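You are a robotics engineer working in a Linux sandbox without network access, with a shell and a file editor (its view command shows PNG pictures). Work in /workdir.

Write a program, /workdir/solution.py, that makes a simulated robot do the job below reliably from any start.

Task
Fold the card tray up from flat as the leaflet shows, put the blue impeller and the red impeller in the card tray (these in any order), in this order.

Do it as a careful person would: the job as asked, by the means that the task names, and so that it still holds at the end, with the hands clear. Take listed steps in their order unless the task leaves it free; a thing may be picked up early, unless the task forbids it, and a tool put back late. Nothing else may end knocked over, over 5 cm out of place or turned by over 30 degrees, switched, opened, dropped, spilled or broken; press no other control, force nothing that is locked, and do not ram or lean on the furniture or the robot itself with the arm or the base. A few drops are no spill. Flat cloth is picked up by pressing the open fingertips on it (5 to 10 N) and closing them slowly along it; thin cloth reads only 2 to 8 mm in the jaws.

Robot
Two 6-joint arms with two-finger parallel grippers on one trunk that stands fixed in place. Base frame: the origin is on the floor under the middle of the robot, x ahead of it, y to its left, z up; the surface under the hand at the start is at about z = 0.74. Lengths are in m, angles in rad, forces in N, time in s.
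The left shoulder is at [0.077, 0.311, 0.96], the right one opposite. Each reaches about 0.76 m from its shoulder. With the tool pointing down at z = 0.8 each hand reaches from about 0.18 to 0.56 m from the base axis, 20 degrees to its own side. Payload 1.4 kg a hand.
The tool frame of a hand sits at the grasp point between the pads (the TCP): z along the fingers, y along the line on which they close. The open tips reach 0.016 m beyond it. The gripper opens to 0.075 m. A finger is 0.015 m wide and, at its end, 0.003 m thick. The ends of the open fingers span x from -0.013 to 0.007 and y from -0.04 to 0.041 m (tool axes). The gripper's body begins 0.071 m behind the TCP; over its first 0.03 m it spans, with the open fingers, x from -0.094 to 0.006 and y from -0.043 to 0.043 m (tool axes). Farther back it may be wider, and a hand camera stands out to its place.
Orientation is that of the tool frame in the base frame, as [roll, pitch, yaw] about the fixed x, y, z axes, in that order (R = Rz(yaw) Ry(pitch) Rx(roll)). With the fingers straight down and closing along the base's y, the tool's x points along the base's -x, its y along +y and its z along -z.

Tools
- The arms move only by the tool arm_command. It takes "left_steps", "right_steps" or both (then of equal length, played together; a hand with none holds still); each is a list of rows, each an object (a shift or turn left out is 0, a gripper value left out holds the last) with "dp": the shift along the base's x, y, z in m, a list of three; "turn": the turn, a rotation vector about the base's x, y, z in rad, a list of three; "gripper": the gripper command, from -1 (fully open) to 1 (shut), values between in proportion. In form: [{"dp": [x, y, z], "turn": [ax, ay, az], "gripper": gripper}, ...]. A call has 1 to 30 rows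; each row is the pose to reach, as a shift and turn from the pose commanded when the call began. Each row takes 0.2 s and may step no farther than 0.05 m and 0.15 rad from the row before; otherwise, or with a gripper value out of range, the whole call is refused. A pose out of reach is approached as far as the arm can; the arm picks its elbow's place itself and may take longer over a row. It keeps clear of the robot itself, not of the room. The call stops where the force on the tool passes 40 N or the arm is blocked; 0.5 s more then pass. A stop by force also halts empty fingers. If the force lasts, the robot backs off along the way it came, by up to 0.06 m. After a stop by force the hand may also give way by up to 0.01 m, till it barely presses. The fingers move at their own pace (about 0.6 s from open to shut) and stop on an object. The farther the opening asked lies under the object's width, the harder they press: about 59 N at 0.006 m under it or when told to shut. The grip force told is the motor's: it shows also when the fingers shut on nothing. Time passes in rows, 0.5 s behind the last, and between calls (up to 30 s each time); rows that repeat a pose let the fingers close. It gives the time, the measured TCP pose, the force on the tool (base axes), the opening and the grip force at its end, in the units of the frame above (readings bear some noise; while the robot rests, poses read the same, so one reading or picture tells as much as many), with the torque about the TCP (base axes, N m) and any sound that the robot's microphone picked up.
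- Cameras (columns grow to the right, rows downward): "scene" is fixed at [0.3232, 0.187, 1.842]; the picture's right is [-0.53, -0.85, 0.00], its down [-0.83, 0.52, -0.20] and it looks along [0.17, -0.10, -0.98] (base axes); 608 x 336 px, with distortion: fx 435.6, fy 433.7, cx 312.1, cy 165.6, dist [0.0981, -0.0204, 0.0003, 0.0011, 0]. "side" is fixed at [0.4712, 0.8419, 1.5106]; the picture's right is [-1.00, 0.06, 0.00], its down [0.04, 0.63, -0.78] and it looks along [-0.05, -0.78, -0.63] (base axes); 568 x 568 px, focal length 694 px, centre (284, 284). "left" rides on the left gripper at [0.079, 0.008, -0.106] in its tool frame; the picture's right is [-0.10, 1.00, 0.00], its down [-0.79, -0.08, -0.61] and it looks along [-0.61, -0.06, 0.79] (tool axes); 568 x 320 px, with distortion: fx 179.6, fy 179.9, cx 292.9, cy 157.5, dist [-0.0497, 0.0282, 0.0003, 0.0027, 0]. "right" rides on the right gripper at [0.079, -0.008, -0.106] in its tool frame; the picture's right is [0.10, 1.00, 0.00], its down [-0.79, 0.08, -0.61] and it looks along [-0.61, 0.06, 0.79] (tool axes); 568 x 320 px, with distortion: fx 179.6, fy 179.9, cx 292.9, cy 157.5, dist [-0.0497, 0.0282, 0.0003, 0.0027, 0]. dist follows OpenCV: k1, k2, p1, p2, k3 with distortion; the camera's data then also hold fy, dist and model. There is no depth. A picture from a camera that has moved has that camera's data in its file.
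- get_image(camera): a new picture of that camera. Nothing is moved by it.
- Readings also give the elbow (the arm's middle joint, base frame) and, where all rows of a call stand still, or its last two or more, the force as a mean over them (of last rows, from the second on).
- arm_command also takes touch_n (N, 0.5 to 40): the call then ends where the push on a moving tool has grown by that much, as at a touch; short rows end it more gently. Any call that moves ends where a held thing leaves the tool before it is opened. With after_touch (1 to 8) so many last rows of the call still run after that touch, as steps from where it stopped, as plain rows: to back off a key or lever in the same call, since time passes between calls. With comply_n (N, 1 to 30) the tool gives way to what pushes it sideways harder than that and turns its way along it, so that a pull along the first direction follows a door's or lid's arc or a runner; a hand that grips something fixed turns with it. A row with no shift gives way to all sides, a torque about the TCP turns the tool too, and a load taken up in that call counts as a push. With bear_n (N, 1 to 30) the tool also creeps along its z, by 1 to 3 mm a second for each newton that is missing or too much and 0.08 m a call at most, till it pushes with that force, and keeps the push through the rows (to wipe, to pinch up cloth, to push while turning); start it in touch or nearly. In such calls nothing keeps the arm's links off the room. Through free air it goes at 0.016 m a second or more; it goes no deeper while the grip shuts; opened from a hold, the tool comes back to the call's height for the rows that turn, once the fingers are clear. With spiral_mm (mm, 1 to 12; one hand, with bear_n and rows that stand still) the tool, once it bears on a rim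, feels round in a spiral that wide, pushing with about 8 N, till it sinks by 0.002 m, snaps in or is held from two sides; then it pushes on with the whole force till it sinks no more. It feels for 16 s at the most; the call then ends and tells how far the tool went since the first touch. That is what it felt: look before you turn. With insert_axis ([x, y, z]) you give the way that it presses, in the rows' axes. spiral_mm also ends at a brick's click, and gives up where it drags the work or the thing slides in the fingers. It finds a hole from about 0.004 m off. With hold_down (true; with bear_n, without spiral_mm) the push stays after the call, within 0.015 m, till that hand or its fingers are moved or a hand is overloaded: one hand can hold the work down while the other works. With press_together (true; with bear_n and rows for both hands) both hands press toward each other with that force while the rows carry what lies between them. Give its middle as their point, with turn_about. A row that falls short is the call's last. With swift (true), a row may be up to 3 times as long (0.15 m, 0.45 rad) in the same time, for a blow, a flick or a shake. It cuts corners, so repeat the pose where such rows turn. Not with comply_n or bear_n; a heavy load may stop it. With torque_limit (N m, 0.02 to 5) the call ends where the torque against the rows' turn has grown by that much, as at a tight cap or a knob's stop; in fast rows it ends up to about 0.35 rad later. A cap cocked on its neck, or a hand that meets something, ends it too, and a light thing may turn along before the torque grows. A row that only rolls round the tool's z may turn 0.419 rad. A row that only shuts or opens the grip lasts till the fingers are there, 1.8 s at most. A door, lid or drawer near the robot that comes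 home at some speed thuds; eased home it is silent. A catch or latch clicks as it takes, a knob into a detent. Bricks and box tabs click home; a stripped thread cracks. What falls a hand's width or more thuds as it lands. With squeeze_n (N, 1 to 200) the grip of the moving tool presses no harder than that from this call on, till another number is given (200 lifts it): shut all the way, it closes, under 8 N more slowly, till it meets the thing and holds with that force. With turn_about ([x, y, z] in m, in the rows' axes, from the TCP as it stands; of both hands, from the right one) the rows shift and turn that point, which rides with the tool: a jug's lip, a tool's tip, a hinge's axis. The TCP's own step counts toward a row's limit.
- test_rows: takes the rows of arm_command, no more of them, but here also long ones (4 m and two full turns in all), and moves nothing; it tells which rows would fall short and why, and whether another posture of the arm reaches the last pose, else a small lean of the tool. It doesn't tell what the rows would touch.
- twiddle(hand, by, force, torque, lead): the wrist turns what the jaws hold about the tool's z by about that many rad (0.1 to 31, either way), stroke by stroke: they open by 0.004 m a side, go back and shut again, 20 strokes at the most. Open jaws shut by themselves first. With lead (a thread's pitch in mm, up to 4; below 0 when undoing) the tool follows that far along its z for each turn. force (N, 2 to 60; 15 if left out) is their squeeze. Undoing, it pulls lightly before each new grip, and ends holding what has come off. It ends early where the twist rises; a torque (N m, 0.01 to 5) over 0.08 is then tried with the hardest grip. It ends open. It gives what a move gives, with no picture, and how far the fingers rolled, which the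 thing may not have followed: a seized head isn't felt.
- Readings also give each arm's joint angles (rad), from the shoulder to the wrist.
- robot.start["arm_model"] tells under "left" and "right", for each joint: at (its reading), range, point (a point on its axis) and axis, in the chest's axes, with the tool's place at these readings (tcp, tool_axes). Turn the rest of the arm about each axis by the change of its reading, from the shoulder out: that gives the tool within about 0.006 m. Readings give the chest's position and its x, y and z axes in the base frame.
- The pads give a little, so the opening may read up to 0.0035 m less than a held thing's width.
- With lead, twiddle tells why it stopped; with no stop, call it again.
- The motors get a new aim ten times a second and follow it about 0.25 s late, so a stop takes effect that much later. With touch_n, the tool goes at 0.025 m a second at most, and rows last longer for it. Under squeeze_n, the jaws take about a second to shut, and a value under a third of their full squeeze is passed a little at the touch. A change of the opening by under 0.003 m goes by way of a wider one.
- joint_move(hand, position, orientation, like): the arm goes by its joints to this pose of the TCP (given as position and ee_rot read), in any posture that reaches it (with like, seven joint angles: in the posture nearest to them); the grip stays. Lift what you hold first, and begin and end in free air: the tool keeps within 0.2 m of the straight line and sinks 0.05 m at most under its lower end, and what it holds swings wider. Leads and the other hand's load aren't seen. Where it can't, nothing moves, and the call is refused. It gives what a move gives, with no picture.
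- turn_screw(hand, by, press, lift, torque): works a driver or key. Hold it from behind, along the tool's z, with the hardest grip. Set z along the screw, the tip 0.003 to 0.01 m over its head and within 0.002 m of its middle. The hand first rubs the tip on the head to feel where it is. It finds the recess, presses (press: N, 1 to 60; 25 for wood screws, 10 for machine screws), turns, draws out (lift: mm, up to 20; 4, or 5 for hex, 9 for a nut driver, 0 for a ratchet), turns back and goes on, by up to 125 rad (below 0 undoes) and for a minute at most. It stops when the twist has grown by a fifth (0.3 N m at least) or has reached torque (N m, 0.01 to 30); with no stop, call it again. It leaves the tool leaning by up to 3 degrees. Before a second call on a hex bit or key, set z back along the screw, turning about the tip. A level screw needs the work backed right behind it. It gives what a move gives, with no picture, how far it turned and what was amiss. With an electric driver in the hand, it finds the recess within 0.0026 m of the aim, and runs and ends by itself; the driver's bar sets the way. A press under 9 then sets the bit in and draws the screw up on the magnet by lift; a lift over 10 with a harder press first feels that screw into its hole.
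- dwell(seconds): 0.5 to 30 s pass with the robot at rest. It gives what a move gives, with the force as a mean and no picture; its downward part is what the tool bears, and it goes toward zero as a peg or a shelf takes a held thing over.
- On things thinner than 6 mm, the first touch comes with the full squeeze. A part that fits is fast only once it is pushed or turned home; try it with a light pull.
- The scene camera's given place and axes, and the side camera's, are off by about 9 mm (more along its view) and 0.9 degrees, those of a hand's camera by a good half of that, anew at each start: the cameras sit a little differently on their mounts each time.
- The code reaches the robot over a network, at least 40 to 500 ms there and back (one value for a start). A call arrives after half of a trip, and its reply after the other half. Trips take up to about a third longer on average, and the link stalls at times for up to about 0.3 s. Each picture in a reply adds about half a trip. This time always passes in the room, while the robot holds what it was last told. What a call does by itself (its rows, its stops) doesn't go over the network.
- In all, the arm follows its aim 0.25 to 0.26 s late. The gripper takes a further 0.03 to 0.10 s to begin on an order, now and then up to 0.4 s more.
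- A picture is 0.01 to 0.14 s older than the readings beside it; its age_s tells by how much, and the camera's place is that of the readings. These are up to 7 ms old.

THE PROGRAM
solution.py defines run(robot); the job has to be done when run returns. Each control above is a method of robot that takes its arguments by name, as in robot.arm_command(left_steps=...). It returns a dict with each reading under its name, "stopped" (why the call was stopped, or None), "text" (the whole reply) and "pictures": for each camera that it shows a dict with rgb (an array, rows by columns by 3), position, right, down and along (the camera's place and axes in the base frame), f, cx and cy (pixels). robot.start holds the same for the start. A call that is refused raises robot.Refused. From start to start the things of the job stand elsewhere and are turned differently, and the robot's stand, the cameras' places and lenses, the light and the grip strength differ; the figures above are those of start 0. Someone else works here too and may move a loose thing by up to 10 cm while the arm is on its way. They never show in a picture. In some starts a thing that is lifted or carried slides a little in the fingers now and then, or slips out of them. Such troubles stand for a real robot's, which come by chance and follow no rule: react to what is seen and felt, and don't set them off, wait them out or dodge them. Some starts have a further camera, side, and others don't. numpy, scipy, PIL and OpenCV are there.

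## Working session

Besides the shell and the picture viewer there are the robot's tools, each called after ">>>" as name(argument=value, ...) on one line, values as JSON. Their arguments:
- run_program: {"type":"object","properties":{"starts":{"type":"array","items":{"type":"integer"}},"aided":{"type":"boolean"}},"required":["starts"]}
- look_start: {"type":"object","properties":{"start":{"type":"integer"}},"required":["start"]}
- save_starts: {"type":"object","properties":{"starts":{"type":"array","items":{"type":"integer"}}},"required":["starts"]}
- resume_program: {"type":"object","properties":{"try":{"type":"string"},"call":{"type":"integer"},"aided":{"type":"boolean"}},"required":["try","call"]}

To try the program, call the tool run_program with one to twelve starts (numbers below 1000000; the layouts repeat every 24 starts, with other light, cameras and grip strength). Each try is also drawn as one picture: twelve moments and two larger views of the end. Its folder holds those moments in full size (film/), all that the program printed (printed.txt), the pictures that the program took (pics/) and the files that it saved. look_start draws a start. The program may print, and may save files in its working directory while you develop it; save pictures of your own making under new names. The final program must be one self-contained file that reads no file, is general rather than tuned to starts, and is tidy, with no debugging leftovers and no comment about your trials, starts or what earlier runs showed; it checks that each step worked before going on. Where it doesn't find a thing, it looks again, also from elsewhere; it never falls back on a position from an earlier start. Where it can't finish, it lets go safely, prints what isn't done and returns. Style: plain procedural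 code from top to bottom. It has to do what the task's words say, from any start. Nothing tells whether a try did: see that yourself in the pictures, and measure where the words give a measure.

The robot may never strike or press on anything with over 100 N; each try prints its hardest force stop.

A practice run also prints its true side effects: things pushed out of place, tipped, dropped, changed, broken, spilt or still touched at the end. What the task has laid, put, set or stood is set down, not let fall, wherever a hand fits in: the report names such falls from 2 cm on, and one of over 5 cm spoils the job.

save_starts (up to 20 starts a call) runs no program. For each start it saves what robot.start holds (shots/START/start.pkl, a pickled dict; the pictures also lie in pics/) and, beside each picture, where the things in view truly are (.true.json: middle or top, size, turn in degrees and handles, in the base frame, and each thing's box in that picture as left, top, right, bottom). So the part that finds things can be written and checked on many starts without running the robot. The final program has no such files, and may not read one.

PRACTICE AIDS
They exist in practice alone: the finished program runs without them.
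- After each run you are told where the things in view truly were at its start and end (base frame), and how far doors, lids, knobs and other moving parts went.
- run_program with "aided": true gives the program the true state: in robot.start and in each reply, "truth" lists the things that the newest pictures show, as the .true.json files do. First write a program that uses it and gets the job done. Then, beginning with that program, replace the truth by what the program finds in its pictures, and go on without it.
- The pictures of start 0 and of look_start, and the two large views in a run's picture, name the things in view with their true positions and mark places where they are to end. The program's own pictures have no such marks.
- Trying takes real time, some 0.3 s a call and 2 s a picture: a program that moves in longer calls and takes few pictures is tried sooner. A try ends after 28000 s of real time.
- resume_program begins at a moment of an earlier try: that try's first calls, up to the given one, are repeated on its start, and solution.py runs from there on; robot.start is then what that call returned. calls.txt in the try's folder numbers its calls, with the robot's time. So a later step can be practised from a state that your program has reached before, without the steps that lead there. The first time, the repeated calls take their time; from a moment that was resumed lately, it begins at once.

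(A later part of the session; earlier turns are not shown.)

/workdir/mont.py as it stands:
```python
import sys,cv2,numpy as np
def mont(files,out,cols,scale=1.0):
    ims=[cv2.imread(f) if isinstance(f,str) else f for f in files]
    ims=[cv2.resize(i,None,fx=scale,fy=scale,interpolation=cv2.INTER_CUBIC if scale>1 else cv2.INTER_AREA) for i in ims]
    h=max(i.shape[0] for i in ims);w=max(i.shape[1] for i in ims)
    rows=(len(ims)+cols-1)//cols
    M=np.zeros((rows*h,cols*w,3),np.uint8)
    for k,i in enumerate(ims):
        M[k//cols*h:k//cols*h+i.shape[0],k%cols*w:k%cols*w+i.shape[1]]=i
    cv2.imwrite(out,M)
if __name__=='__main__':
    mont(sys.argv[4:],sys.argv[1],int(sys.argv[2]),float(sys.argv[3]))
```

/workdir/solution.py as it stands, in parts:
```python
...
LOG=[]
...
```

View /workdir/runs/003_start0/film.png

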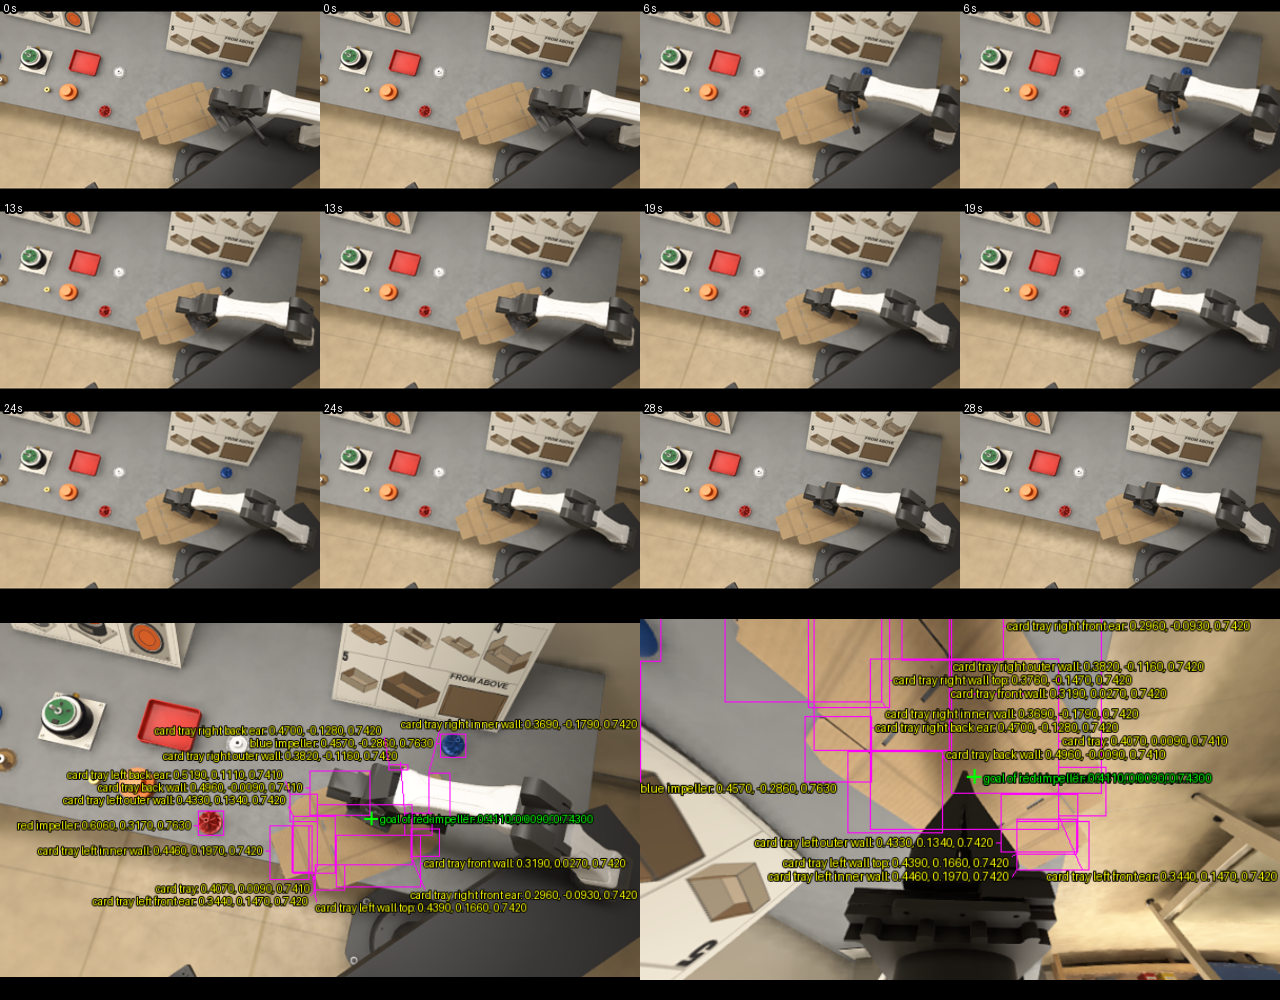

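```bash
cd /workdir; P=runs/003_start0/pics; python3 - <<'E'
import cv2
from mont import mont
P='runs/003_start0/pics/'
ims=[cv2.imread(P+f'{n}_side.png')[0:340,200:480] for n in('005','009','012','016','028')]
ims[-1]=cv2.imread(P+'028_side.png')[60:400,200:480]
mont(ims,'v/a.png',3,2.2)
mont([P+f'{n}_right.png' for n in('002','004','018','027')],'v/b.png',2,1.6)
E
```

```text
(no output)
```

View /workdir/v/a.png

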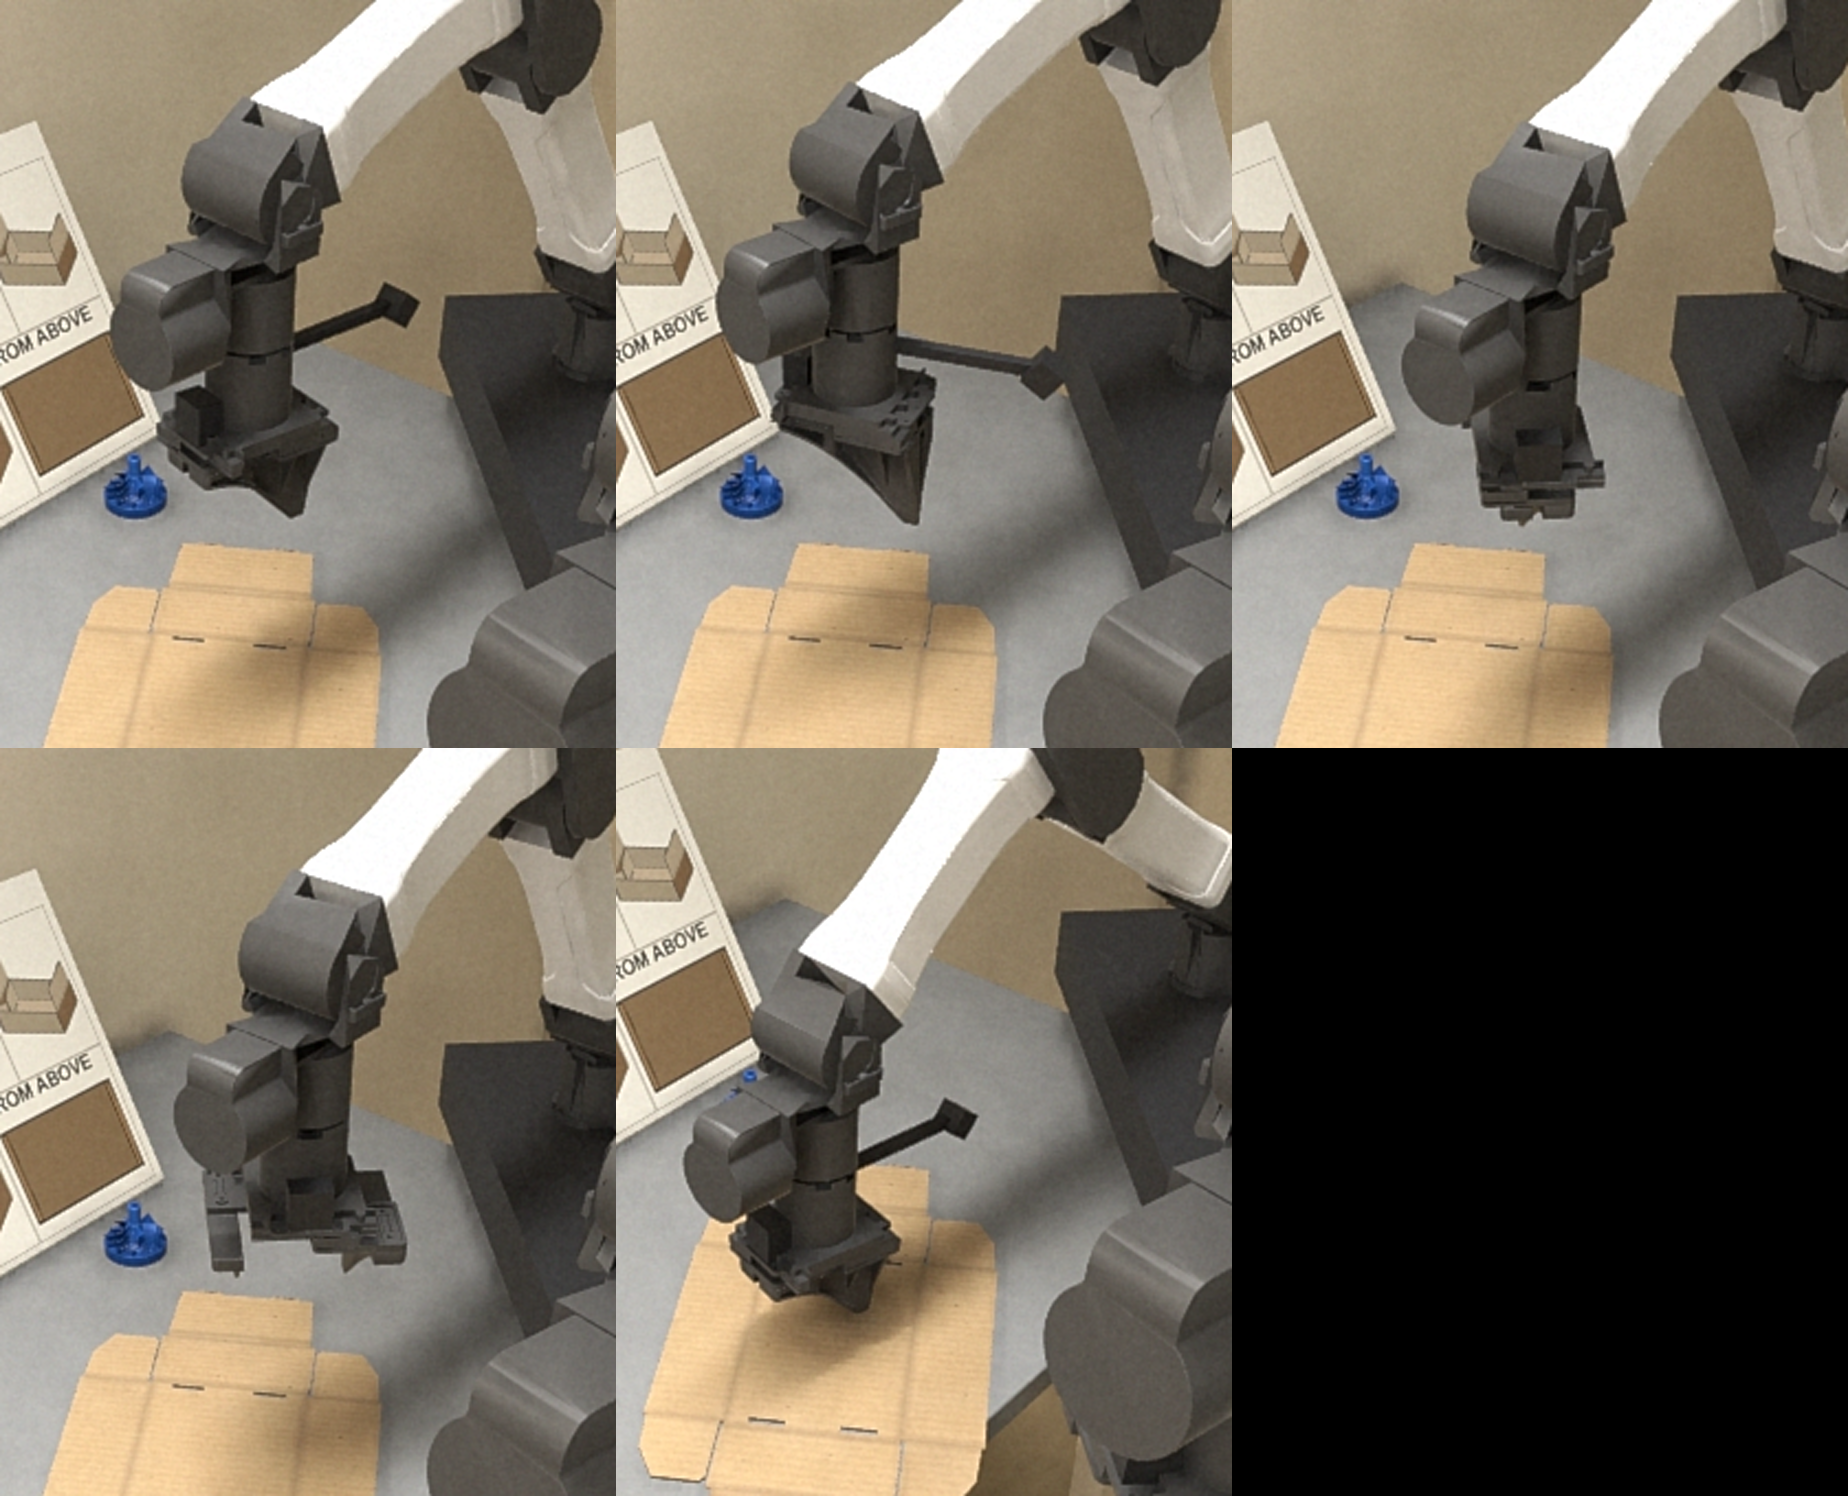

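View /workdir/v/b.png

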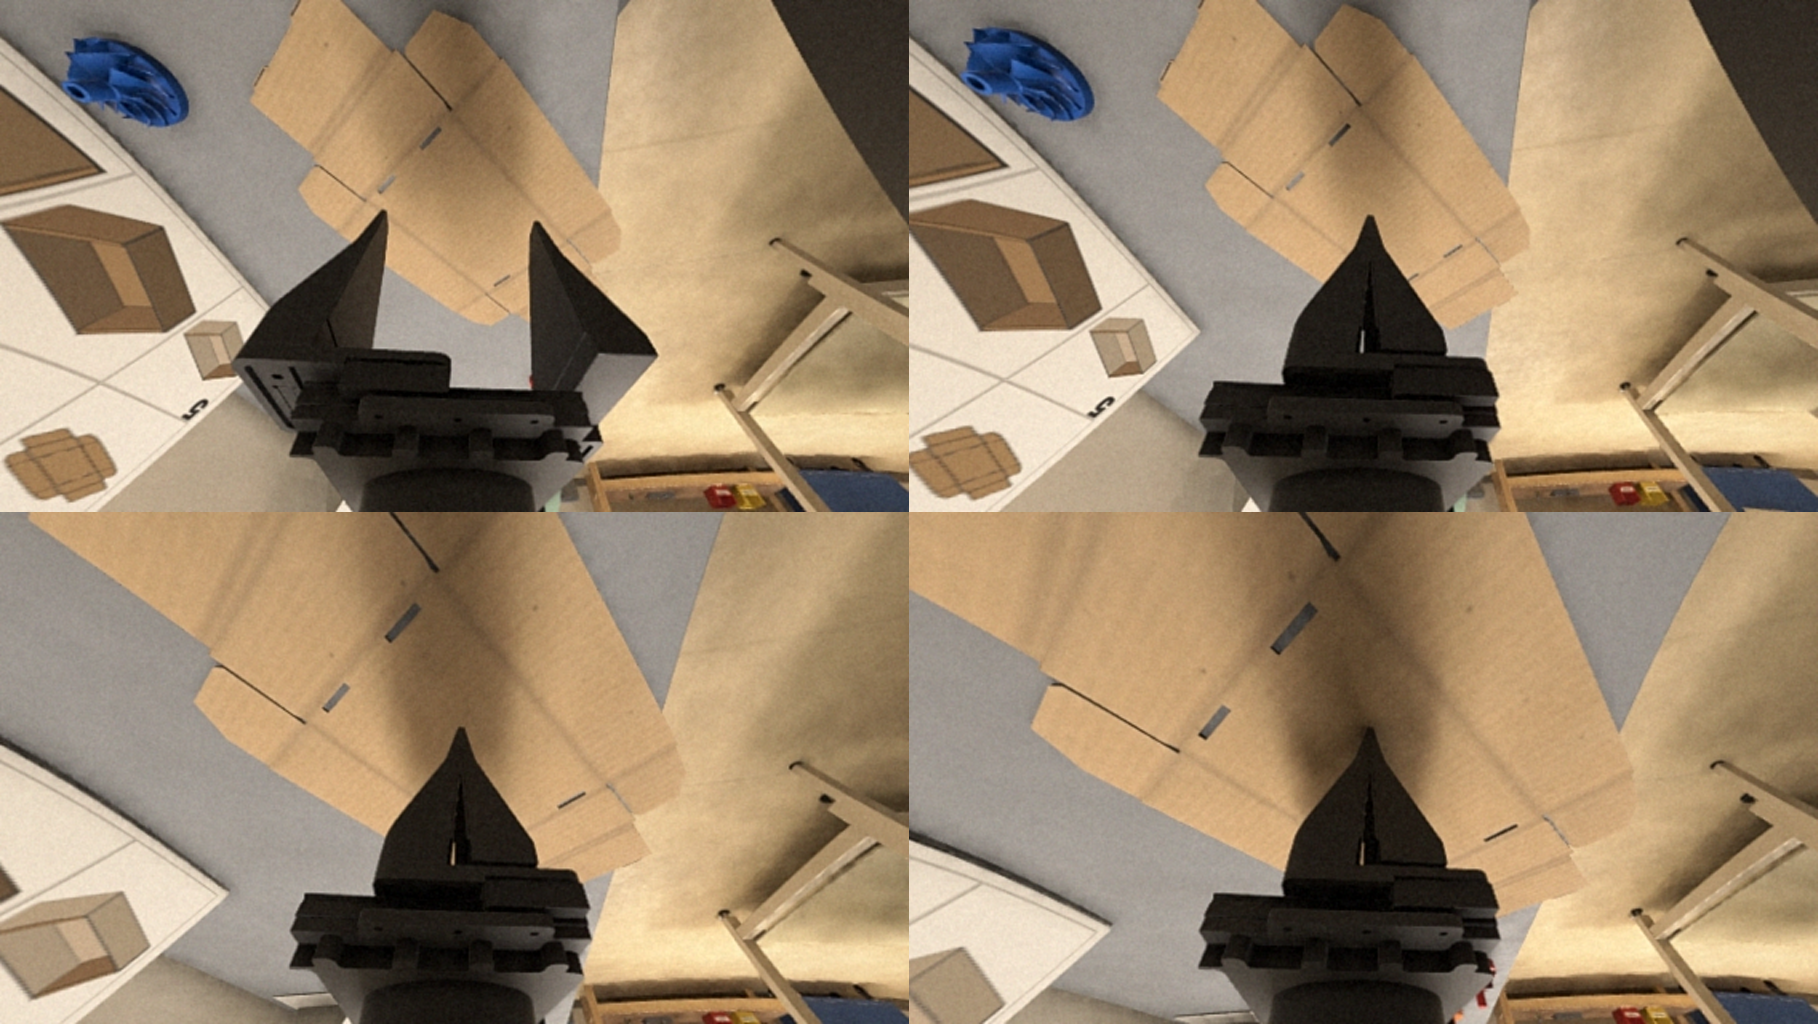

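```bash
cd /workdir; cat > dev/topdown.py <<'E'
import pickle,json,numpy as np,cv2,sys
sys.path.insert(0,'.')
from mont import mont
def project(cam,P):
    d=P-np.array(cam['position']);x=d@np.array(cam['right']);y=d@np.array(cam['down']);z=d@np.array(cam['along'])
    x=x/z;y=y/z;k=cam.get('dist',[0]*5);r2=x*x+y*y;s=1+k[0]*r2+k[1]*r2**2+k[4]*r2**3
    u=x*s+2*k[2]*x*y+k[3]*(r2+2*x*x);v=y*s+k[2]*(r2+2*y*y)+2*k[3]*x*y
    return np.stack([u*cam['f']+cam['cx'],v*cam.get('fy',cam['f'])+cam['cy']],-1)
if __name__=='__main__':
  ims=[]
  for s in range(24):
    st=pickle.load(open(f'shots/{s}/start.pkl','rb'));cam=st['pictures']['scene']
    X,Y=np.meshgrid(np.arange(0.95,0.0,-0.0025),np.arange(0.55,-0.6,-0.0025),indexing='ij')
    uv=project(cam,np.stack([X,Y,0*X+0.74],-1)).astype(np.float32)
    im=cv2.remap(cam['rgb'][...,::-1].copy(),uv[...,0],uv[...,1],cv2.INTER_LINEAR)
    px=lambda x,y:(int((0.55-y)/0.0025),int((0.95-x)/0.0025))
    for x in np.arange(0.1,0.9,0.1):
        for y in np.arange(-0.5,0.55,0.1): cv2.circle(im,px(x,y),1,(0,255,255),-1)
    cv2.circle(im,px(0.4,0),3,(0,0,255),-1)
    for y in(0.3,-0.3): cv2.circle(im,px(0.06,y),int(0.5/0.0025),(0,255,0),1)
    cv2.putText(im,str(s),(5,25),0,1,(0,255,0),2)
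    ims.append(im)
  mont(ims[:12],'v/a.png',4);mont(ims[12:],'v/b.png',4)
E
python3 dev/topdown.py
```

```text
(no output)
```

View /workdir/v/a.png

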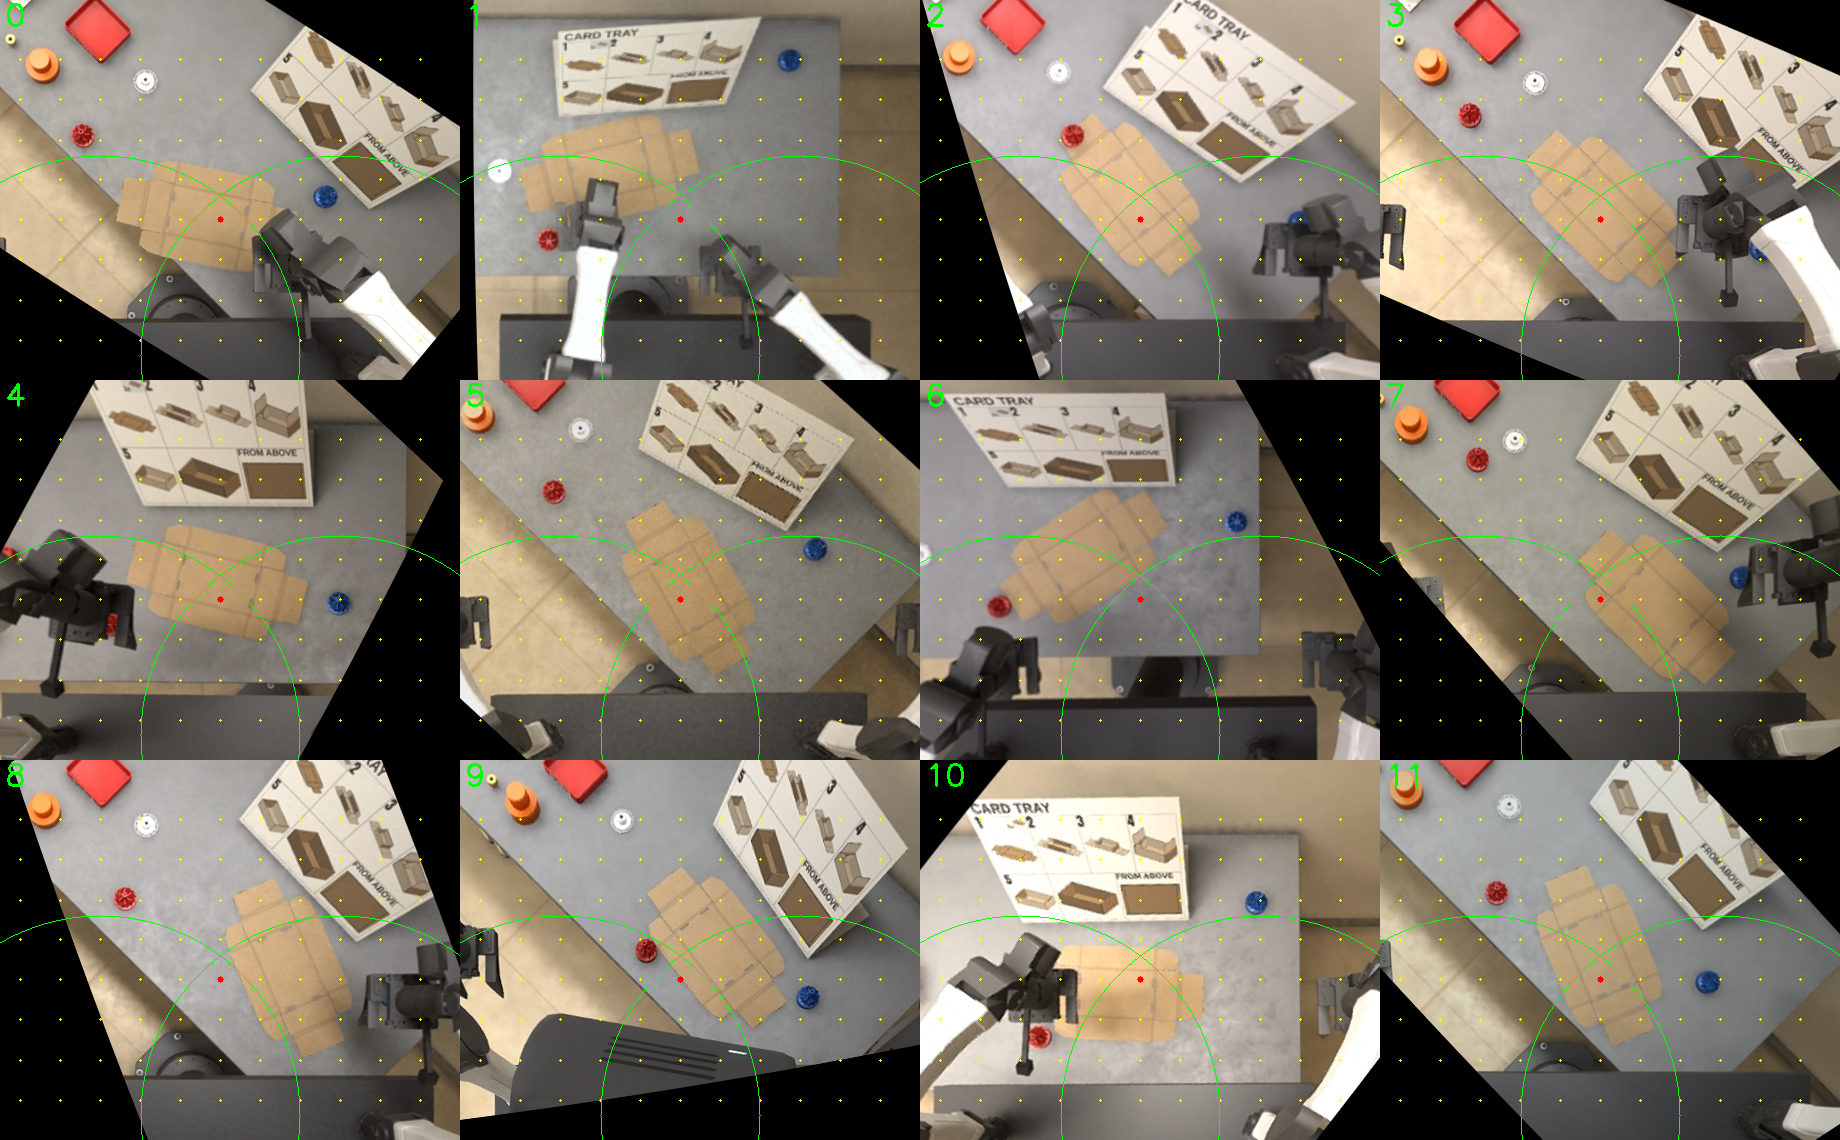

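View /workdir/v/b.png

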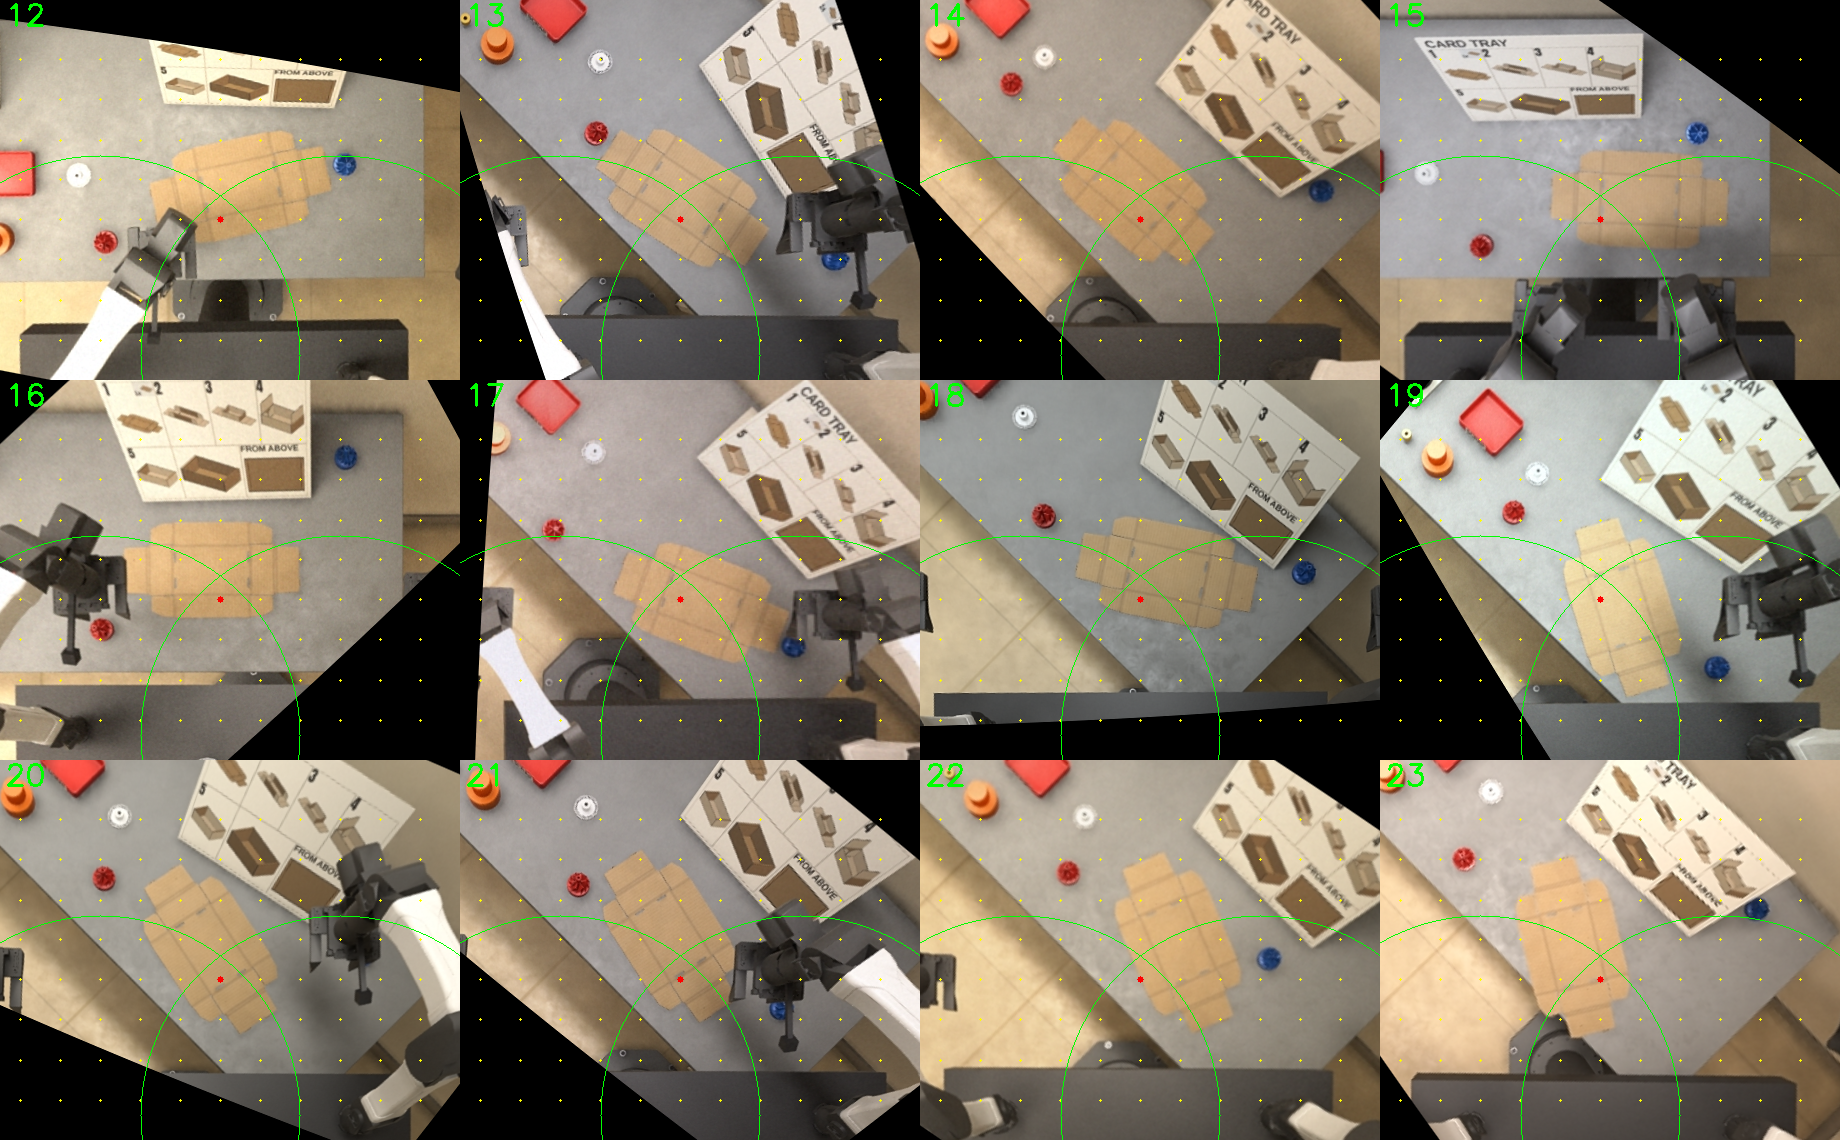

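```bash
cd /workdir; cat > dev/k0.py <<'E'
import pickle,numpy as np
from scipy.spatial.transform import Rotation as Rot
np.set_printoptions(precision=4,suppress=True,linewidth=200)
def fk(m,q):
    p=np.array(m['tcp']);R=np.array(m['tool_axes']).T
    for j in range(6,-1,-1):
        if j==2: continue
        a=np.array(m['axis'][j]);a/=np.linalg.norm(a);c=np.array(m['point'][j])
        Q=Rot.from_rotvec(a*(q[j]-m['at'][j])).as_matrix()
        p=c+Q@(p-c);R=Q@R
    return p+[0,0,0.96],R
L=pickle.load(open('runs/003_start0/log.pkl','rb'))
m=L[0]['arm_model']['right']
for r in L:
    if 'right_position' in r:
        p,R=fk(m,r['right_joint angles']);R2=Rot.from_euler('xyz',r['right_ee_rot']).as_matrix()
        print((p-r['right_position'])*1000,np.degrees(Rot.from_matrix(R@R2.T).as_rotvec()),r['right_joint angles'])
# model at a common zero
for s in range(4):
  st=pickle.load(open(f'shots/{s}/start.pkl','rb'))
  for h in('left','right'):
    m=st['arm_model'][h];q=[0,0,0,np.pi/2,np.pi/2,np.pi/2,0]
    pts=np.array(m['point']);ax=np.array(m['axis'])
    for j in range(6,-1,-1):
        if j==2: continue
        Q=Rot.from_rotvec(np.array(m['axis'][j])*(q[j]-m['at'][j])).as_matrix();c=np.array(m['point'][j])
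        pts[j+1:]=(pts[j+1:]-c)@Q.T+c;ax[j+1:]=ax[j+1:]@Q.T
    print(s,h,pts.ravel(),fk(m,q)[0]);
    if s==0:print(ax.ravel(),fk(m,q)[1].ravel())
E
python3 dev/k0.py
```

```text
[-0.1646  0.5347 -0.0931] [0.0111 0.0137 0.0761] [0.723, 0.192, 0.0, 1.555, 1.389, 1.564, 0.716]
[0.2199 0.1724 0.1091] [-0.0379 -0.0462 -0.0395] [0.695, 0.623, 0.0, 1.312, 1.213, 1.569, 0.18]
[-0.1155 -0.1186 -0.0149] [ 0.0422 -0.061   0.0176] [0.695, 0.625, 0.0, 1.311, 1.206, 1.569, 0.173]
[-0.236   0.0183 -0.3832] [-0.1037 -0.0069  0.0267] [0.613, 0.543, 0.0, 1.468, 1.145, 1.571, 1.126]
[-0.2399 -0.1843 -0.0081] [-0.0041  0.0427  0.0195] [0.787, 0.595, 0.0, 1.386, 1.175, 1.569, -0.77]
[ 0.2183 -0.2815  0.1402] [-0.0756 -0.0436 -0.0374] [0.791, 0.592, 0.0, 1.388, 1.173, 1.571, -0.771]
[-0.328  -0.1146 -0.2965] [-0.1017  0.0925  0.0177] [0.705, 0.906, 0.0, 1.229, 1.012, 1.571, 0.169]
[-0.0556 -0.1595  0.311 ] [-0.0364 -0.0473 -0.0419] [0.705, 0.953, 0.0, 1.243, 0.929, 1.571, 0.171]
[-0.0686 -0.0915  0.0085] [ 0.0303 -0.0117  0.0744] [0.705, 0.969, 0.0, 1.258, 0.902, 1.571, 0.171]
[-0.0033  0.1332  0.1254] [ 0.0314 -0.0108 -0.0402] [0.705, 0.981, 0.0, 1.258, 0.89, 1.571, 0.173]
[ 0.2866 -0.4903  0.1266] [-0.0884 -0.0138 -0.1563] [0.703, 0.981, 0.0, 1.26, 0.887, 1.571, 0.173]
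[-0.1179 -0.9483 -0.5902] [-0.1626  0.0736 -0.1562] [0.703, 0.983, 0.0, 1.26, 0.887, 1.571, 0.173]
[ 0.2495 -0.7369 -0.3708] [-0.0884 -0.0137 -0.0417] [0.703, 0.983, 0.0, 1.26, 0.885, 1.571, 0.173]
[-0.2168  0.0068 -0.1708] [-0.0884 -0.0138  0.0729] [0.705, 0.983, 0.0, 1.26, 0.885, 1.571, 0.173]
[ 0.1952 -0.1471 -0.1972] [-0.001   0.0604 -0.0401] [0.703, 0.983, 0.0, 1.258, 0.887, 1.569, 0.173]
[0.2153 0.1547 0.2606] [ 0.0361  0.0167 -0.0401] [0.703, 0.981, 0.0, 1.258, 0.888, 1.569, 0.173]
[0.1802 0.1218 0.4396] [ 0.0798 -0.1044 -0.0397] [0.703, 0.979, 0.0, 1.258, 0.904, 1.569, 0.173]
[0.1643 0.0119 0.0703] [-0.0494 -0.0054  0.0731] [0.703, 0.967, 0.0, 1.255, 0.944, 1.569, 0.171]
[ 0.0034 -0.1575  0.3064] [-0.0077  0.0242  0.0157] [0.702, 0.874, 0.0, 1.133, 1.154, 1.569, 0.169]
0 left [ 0.06    0.3    -0.0409  0.08    0.2999 -0.      0.08    0.2999 -0.      0.0799  0.3     0.264   0.3249  0.3     0.324   0.3645  0.3     0.25    0.3249  0.3     0.2147] [0.2809 0.3    1.0437]
[ 0.      0.     -1.      0.0001  1.      0.      0.      0.      0.      0.0001  1.     -0.      0.0001  1.     -0.      1.     -0.0001 -0.     -0.      0.0001  1.    ] [-1.      0.0002  0.      0.0001  1.     -0.0001  0.     -0.0001 -1.    ]
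0 right [ 0.06   -0.3    -0.0409  0.08   -0.3     0.      0.08   -0.3     0.      0.08   -0.2999  0.264   0.3249 -0.3     0.324   0.3645 -0.3     0.25    0.325  -0.3     0.2147] [ 0.2809 -0.3     1.0437]
[ 0.  0.  1.  0.  1.  0.  0.  0.  0.  0.  1. -0.  0.  1. -0. -1.  0. -0. -0.  0. -1.] [-1.      0.0001 -0.      0.0001  1.      0.     -0.      0.     -1.    ]
1 left [ 0.06    0.3    -0.0409  0.08    0.3    -0.      0.08    0.3    -0.      0.08    0.3     0.264   0.325   0.3     0.324   0.3645  0.3     0.25    0.325   0.3     0.2147] [0.281  0.3    1.0438]
1 right [ 0.06   -0.3    -0.0409  0.08   -0.3     0.      0.08   -0.3     0.      0.08   -0.3     0.264   0.325  -0.3     0.324   0.3645 -0.3     0.25    0.325  -0.3     0.2147] [ 0.281  -0.3     1.0437]
2 left [ 0.06    0.3    -0.0409  0.08    0.3     0.      0.08    0.3     0.      0.0801  0.3     0.264   0.325   0.3     0.3241  0.3645  0.3     0.2501  0.325   0.3     0.2148] [0.281  0.3    1.0437]
2 right [ 0.06   -0.3    -0.0409  0.08   -0.2999  0.      0.08   -0.2999  0.      0.08   -0.2999  0.264   0.325  -0.3     0.3241  0.3646 -0.3     0.25    0.325  -0.3     0.2148] [ 0.281  -0.3     1.0437]
3 left [ 0.06    0.3    -0.0409  0.08    0.3     0.      0.08    0.3     0.      0.08    0.3     0.264   0.325   0.3     0.324   0.3645  0.3     0.25    0.325   0.3     0.2147] [0.281  0.2999 1.0437]
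3 right [ 0.06   -0.3    -0.0409  0.08   -0.3    -0.      0.08   -0.3    -0.      0.08   -0.3     0.264   0.325  -0.2999  0.324   0.3645 -0.3     0.25    0.325  -0.3     0.2147] [ 0.281  -0.3001  1.0436]
```

```bash
cd /workdir; cat > dev/kin.py <<'E'
import numpy as np, cv2, pickle, time
from scipy.spatial.transform import Rotation as Rot
np.set_printoptions(precision=4,suppress=True,linewidth=200)
HANDS=('left','right')
SIDE={'left':1.0,'right':-1.0}
DOWN=np.diag([-1.,1,-1])
LOW=np.array([-2.5,-1.5359,0.0349,-1.5359,-1.5359,-2.0595]);HIGH=np.array([2.5,2.0595,3.0543,1.5359,1.5359,2.0595])
FORE=np.hypot(0.245,0.06);FORE_A=np.arctan2(0.06,0.245)
def rx(a):
    c,s=np.cos(a),np.sin(a);return np.array([[1,0,0],[0,c,-s],[0,s,c]])
def ry(a):
    c,s=np.cos(a),np.sin(a);return np.array([[c,0,s],[0,1,0],[-s,0,c]])
def rz(a):
    c,s=np.cos(a),np.sin(a);return np.array([[c,-s,0],[s,c,0],[0,0,1]])
def links(h,q):
    R=rz(q[0]);p=np.array([0.06,0.3*SIDE[h],0.96]);out=[(p,R)]
    p=p+R@[0.02,0,0];R=R@ry(q[1]);out.append((p,R))
    p=p+R@[0,0,0.264];R=R@ry(q[2]-np.pi/2);out.append((p,R))
    p=p+R@[0.245,0,0.06];R=R@ry(q[3]-np.pi/2);out.append((p,R))
    p=p+R@[0,0,-0.074];R=R@rx(q[4]);out.append((p,R))
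    R=R@rz(q[5]);out.append((p,R))
    out.append((p+R@[-0.044,0,-0.1663],R@DOWN))
    return out
def fk(h,q): return links(h,q)[-1]
def ik(h,p,R):
    w=p-R@[0.044,0,0.1663]-[0.06,0.3*SIDE[h],0.96]
    yaw=np.arctan2(w[1],w[0]);M=rz(-yaw)@R@DOWN
    pitch=np.arctan2(M[0,2],M[2,2]);side=-np.arcsin(np.clip(M[1,2],-1,1));roll=np.arctan2(M[1,0],M[1,1])
    r=np.hypot(w[0],w[1])-0.02+0.074*np.sin(pitch);z=w[2]+0.074*np.cos(pitch);d=np.hypot(r,z)
    if d>0.264+FORE-1e-4 or d<0.05: return None
    sh=np.arctan2(r,z)-np.arccos((0.264**2+d*d-FORE**2)/(2*0.264*d))
    el=np.pi-np.arccos((0.264**2+FORE**2-d*d)/(2*0.264*FORE))+FORE_A
    return np.array([yaw,sh,el,pitch-sh-el+np.pi,side,roll])
def joints_of(h,r):
    a=r[h+'_joint angles'];s=SIDE[h]
    return np.array([-s*a[0],a[1],a[3],a[4],s*(a[5]-np.pi/2),s*a[6]])
def toolR(yaw=0,pitch=0,roll=0):
    return rz(np.radians(yaw))@ry(-np.radians(pitch))@rx(np.radians(roll))@DOWN
def rotvec(R): return Rot.from_matrix(R).as_rotvec()
def read_pose(h,r): return np.array(r[h+'_position']),Rot.from_euler('xyz',r[h+'_ee_rot']).as_matrix()
E
cat > dev/e2.py <<'E'
S={};LOG=[]
def note(r,**kw):
    S['r']=r
    LOG.append({k:v for k,v in r.items() if k not in('pictures','text')}|kw|{'cmd':{h:S['q'][h].copy() for h in HANDS}})
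    return r
def init(robot):
    S['robot']=robot;S['q']={h:ik(h,*read_pose(h,robot.start)) for h in HANDS};note(robot.start)
def jgo(goal,n=None,g=None,hold=0):
    need=1
    for h,q in goal.items():
        P=[fk(h,S['q'][h]+(q-S['q'][h])*t) for t in np.linspace(0,1,11)]
        need=max(need,max(max(np.linalg.norm(b[0]-a[0])/0.045,np.linalg.norm(rotvec(b[1]@a[1].T))/0.14) for a,b in zip(P,P[1:]))*10)
    n=max(n or 0,int(np.ceil(need)))
    args={}
    for h,q in goal.items():
        p0,R0=fk(h,S['q'][h]);rows=[]
        for k in list(range(1,n+1))+[n]*hold:
            p,R=fk(h,S['q'][h]+(q-S['q'][h])*k/n)
            rows.append({'dp':list(p-p0),'turn':list(rotvec(R@R0.T))}|({'gripper':g} if g is not None else {}))
        args[h+'_steps']=rows
    r=S['robot'].arm_command(**args)
    for h,q in goal.items():S['q'][h]=q
    note(r,n=n,hands=list(goal))
    if r['stopped']:print('STOP',r['stopped'])
    extra=[l for l in r['text'].split('\n') if not l.startswith(('left_','right_','chest','clock','right joints','left joints'))]
    if extra:print(extra)
    return r
def snap(c):
    r=S['robot'].get_image(camera=c);p=r['pictures'][c]
    LOG.append({'img':c,'cam':p,'truth':r.get('truth'),'at':S['r']|{'pictures':None}});return p
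def run(robot):
    init(robot);rng=np.random.default_rng(1)
    park={h:ik(h,np.array([0.27,0.4*SIDE[h],0.98]),toolR()) for h in HANDS}
    jgo(park,g=1)
    for h in HANDS:
        k=0
        while k<22:
            p=np.array([rng.uniform(0.32,0.52),rng.uniform(-0.12,0.12),rng.uniform(0.80,0.87)])
            R=rz(-SIDE[h]*0.7)@ry(-rng.uniform(-0.1,0.7))@rx(rng.uniform(-0.5,0.5))@rz(rng.uniform(-1.7,1.7))@DOWN
            q=ik(h,p,R)
            if q is None or (q<LOW+0.15).any() or (q>HIGH-0.15).any() or q[2]<0.6:continue
            k+=1
            jgo({h:q});snap(h)
            for _ in range(2):
                jgo({h:q+rng.normal(0,0.02,6)},n=int(rng.integers(1,4)),hold=int(rng.integers(0,3)))
        jgo({h:park[h]})
    pickle.dump(LOG,open('log.pkl','wb'))
E
cat dev/kin.py dev/e2.py > solution.py; cd dev; python3 -c "
from kin import *
for s in range(3):
  st=pickle.load(open(f'../shots/{s}/start.pkl','rb'))
  for h in HANDS:
    q=joints_of(h,st);print(q,ik(h,*read_pose(h,st))-q,fk(h,q)[0]-st[h+'_position'])
"
```

```text
[ 0.597   0.08    1.59    1.464   0.0122 -0.592 ] [-0.0007  0.0016 -0.0005  0.0012 -0.0006  0.0002] [-0.0001  0.0003  0.0002]
[ 0.723   0.192   1.555   1.389   0.0068 -0.716 ] [-0.0015 -0.0012  0.001   0.0002 -0.0003  0.0001] [-0.0001  0.0005 -0.0001]
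[-0.178   0.272   1.62    1.241   0.0072  0.178 ] [-0.0005 -0.001   0.0006 -0.0008  0.0002 -0.0001] [-0.      0.0001 -0.0001]
[ 0.78    0.318   1.562   1.257  -0.0052 -0.775 ] [ 0.0006  0.0006  0.0001 -0.0002  0.0021  0.    ] [ 0.0004 -0.0004  0.0002]
[ 0.548   0.435   1.405   1.292   0.0102 -0.546 ] [ 0.0001  0.      0.0003 -0.0014  0.0016 -0.0005] [-0.0001 -0.0004  0.0001]
[ 0.421   0.068   1.651   1.415   0.0088 -0.419 ] [-0.0003 -0.0009  0.0018 -0.0012 -0.0007 -0.0001] [0.     0.0002 0.0002]
```

>>> run_program(starts=[16], aided=true)

```text
start 16: the program ran to its end; ended at 245 s after 179 calls; force stops 0; side effects: none; picture: runs/004_start16/film.png
truly, at the start (base frame, m): card tray middle [0.452, 0.013, 0.741], turned 90.0 degrees; blue impeller middle [0.731, -0.324, 0.763], turned 85.0 degrees; card tray inside top [0.448, 0.013, 0.743], turned 90.0 degrees; red impeller middle [0.301, 0.288, 0.763], turned 134.0 degrees; card tray right back ear middle [0.362, 0.135, 0.741], turned to 0.0 degrees (shut 90.0, open 0.0); card tray right wall top middle [0.451, 0.173, 0.741], turned to 0.0 degrees (shut 90.0, open 0.0); card tray right outer wall middle [0.451, 0.141, 0.741], turned to 0.0 degrees (shut 90.0, open 0.0); card tray right inner wall middle [0.45, 0.205, 0.741], turned to 0.0 degrees (shut 90.0, open 0.0); card tray back wall middle [0.361, 0.013, 0.741], turned to 0.0 degrees (shut 90.0, open 0.0); card tray right front ear middle [0.54, 0.136, 0.741], turned to 0.0 degrees (shut 90.0, open 0.0); new disc middle [0.46, 0.39, 0.748], turned -82.0 degrees; card tray left back ear middle [0.363, -0.11, 0.741], turned to 0.0 degrees (shut 90.0, open 0.0); card tray front wall middle [0.542, 0.014, 0.741], turned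 to 0.0 degrees (shut 90.0, open 0.0); card tray left outer wall middle [0.453, -0.114, 0.741], turned to 0.0 degrees (shut 90.0, open 0.0); card tray left wall top middle [0.453, -0.147, 0.741], turned to 0.0 degrees (shut 90.0, open 0.0); card tray left inner wall middle [0.453, -0.178, 0.741], turned to 0.0 degrees (shut 90.0, open 0.0)
truly, at the end (base frame, m): card tray middle [0.452, 0.013, 0.741], turned 90.0 degrees; blue impeller middle [0.731, -0.324, 0.763], turned 85.0 degrees; card tray inside top [0.448, 0.013, 0.743], turned 90.0 degrees; red impeller middle [0.301, 0.288, 0.763], turned 134.0 degrees; new disc middle [0.46, 0.39, 0.748], turned -82.0 degrees; scrap tray middle [0.465, 0.56, 0.752], turned -90.0 degrees; card tray right inner wall middle [0.45, 0.205, 0.741], turned to 0.0 degrees (shut 90.0, open 0.0); card tray right back ear middle [0.362, 0.135, 0.741], turned to 0.0 degrees (shut 90.0, open 0.0); card tray right wall top middle [0.451, 0.173, 0.741], turned to 0.0 degrees (shut 90.0, open 0.0); card tray left inner wall middle [0.453, -0.178, 0.741], turned to 0.0 degrees (shut 90.0, open 0.0); card tray left back ear middle [0.363, -0.11, 0.741], turned to 0.0 degrees (shut 90.0, open 0.0); card tray right outer wall middle [0.451, 0.141, 0.741], turned to 0.0 degrees (shut 90.0, open 0.0); card tray left wall top middle [0.453, -0.147, 0.741], turned to 0.0 degrees (shut 90.0, open 0.0); card tray left outer wall middle [0.453, -0.114, 0.741], turned to 0.0 degrees (shut 90.0, open 0.0); card tray right front ear middle [0.54, 0.136, 0.741], turned to 0.0 degrees (shut 90.0, open 0.0)
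truly, parts that move: card tray right back ear turns from 90 (shut) to 0 (open) degrees: 0 at the start, 0 to 0 on the way, 0 at the end; card tray right wall top turns from 90 (shut) to 0 (open) degrees: 0 at the start, 0 to 0 on the way, 0 at the end; card tray right outer wall turns from 90 (shut) to 0 (open) degrees: 0 at the start, 0 to 0 on the way, 0 at the end; card tray right inner wall turns from 90 (shut) to 0 (open) degrees: 0 at the start, 0 to 0 on the way, 0 at the end; card tray back wall turns from 90 (shut) to 0 (open) degrees: 0 at the start, 0 to 0 on the way, 0 at the end; card tray right front ear turns from 90 (shut) to 0 (open) degrees: 0 at the start, 0 to 0 on the way, 0 at the end; card tray left back ear turns from 90 (shut) to 0 (open) degrees: 0 at the start, 0 to 0 on the way, 0 at the end; card tray front wall turns from 90 (shut) to 0 (open) degrees: 0 at the start, 0 to 0 on the way, 0 at the end
```

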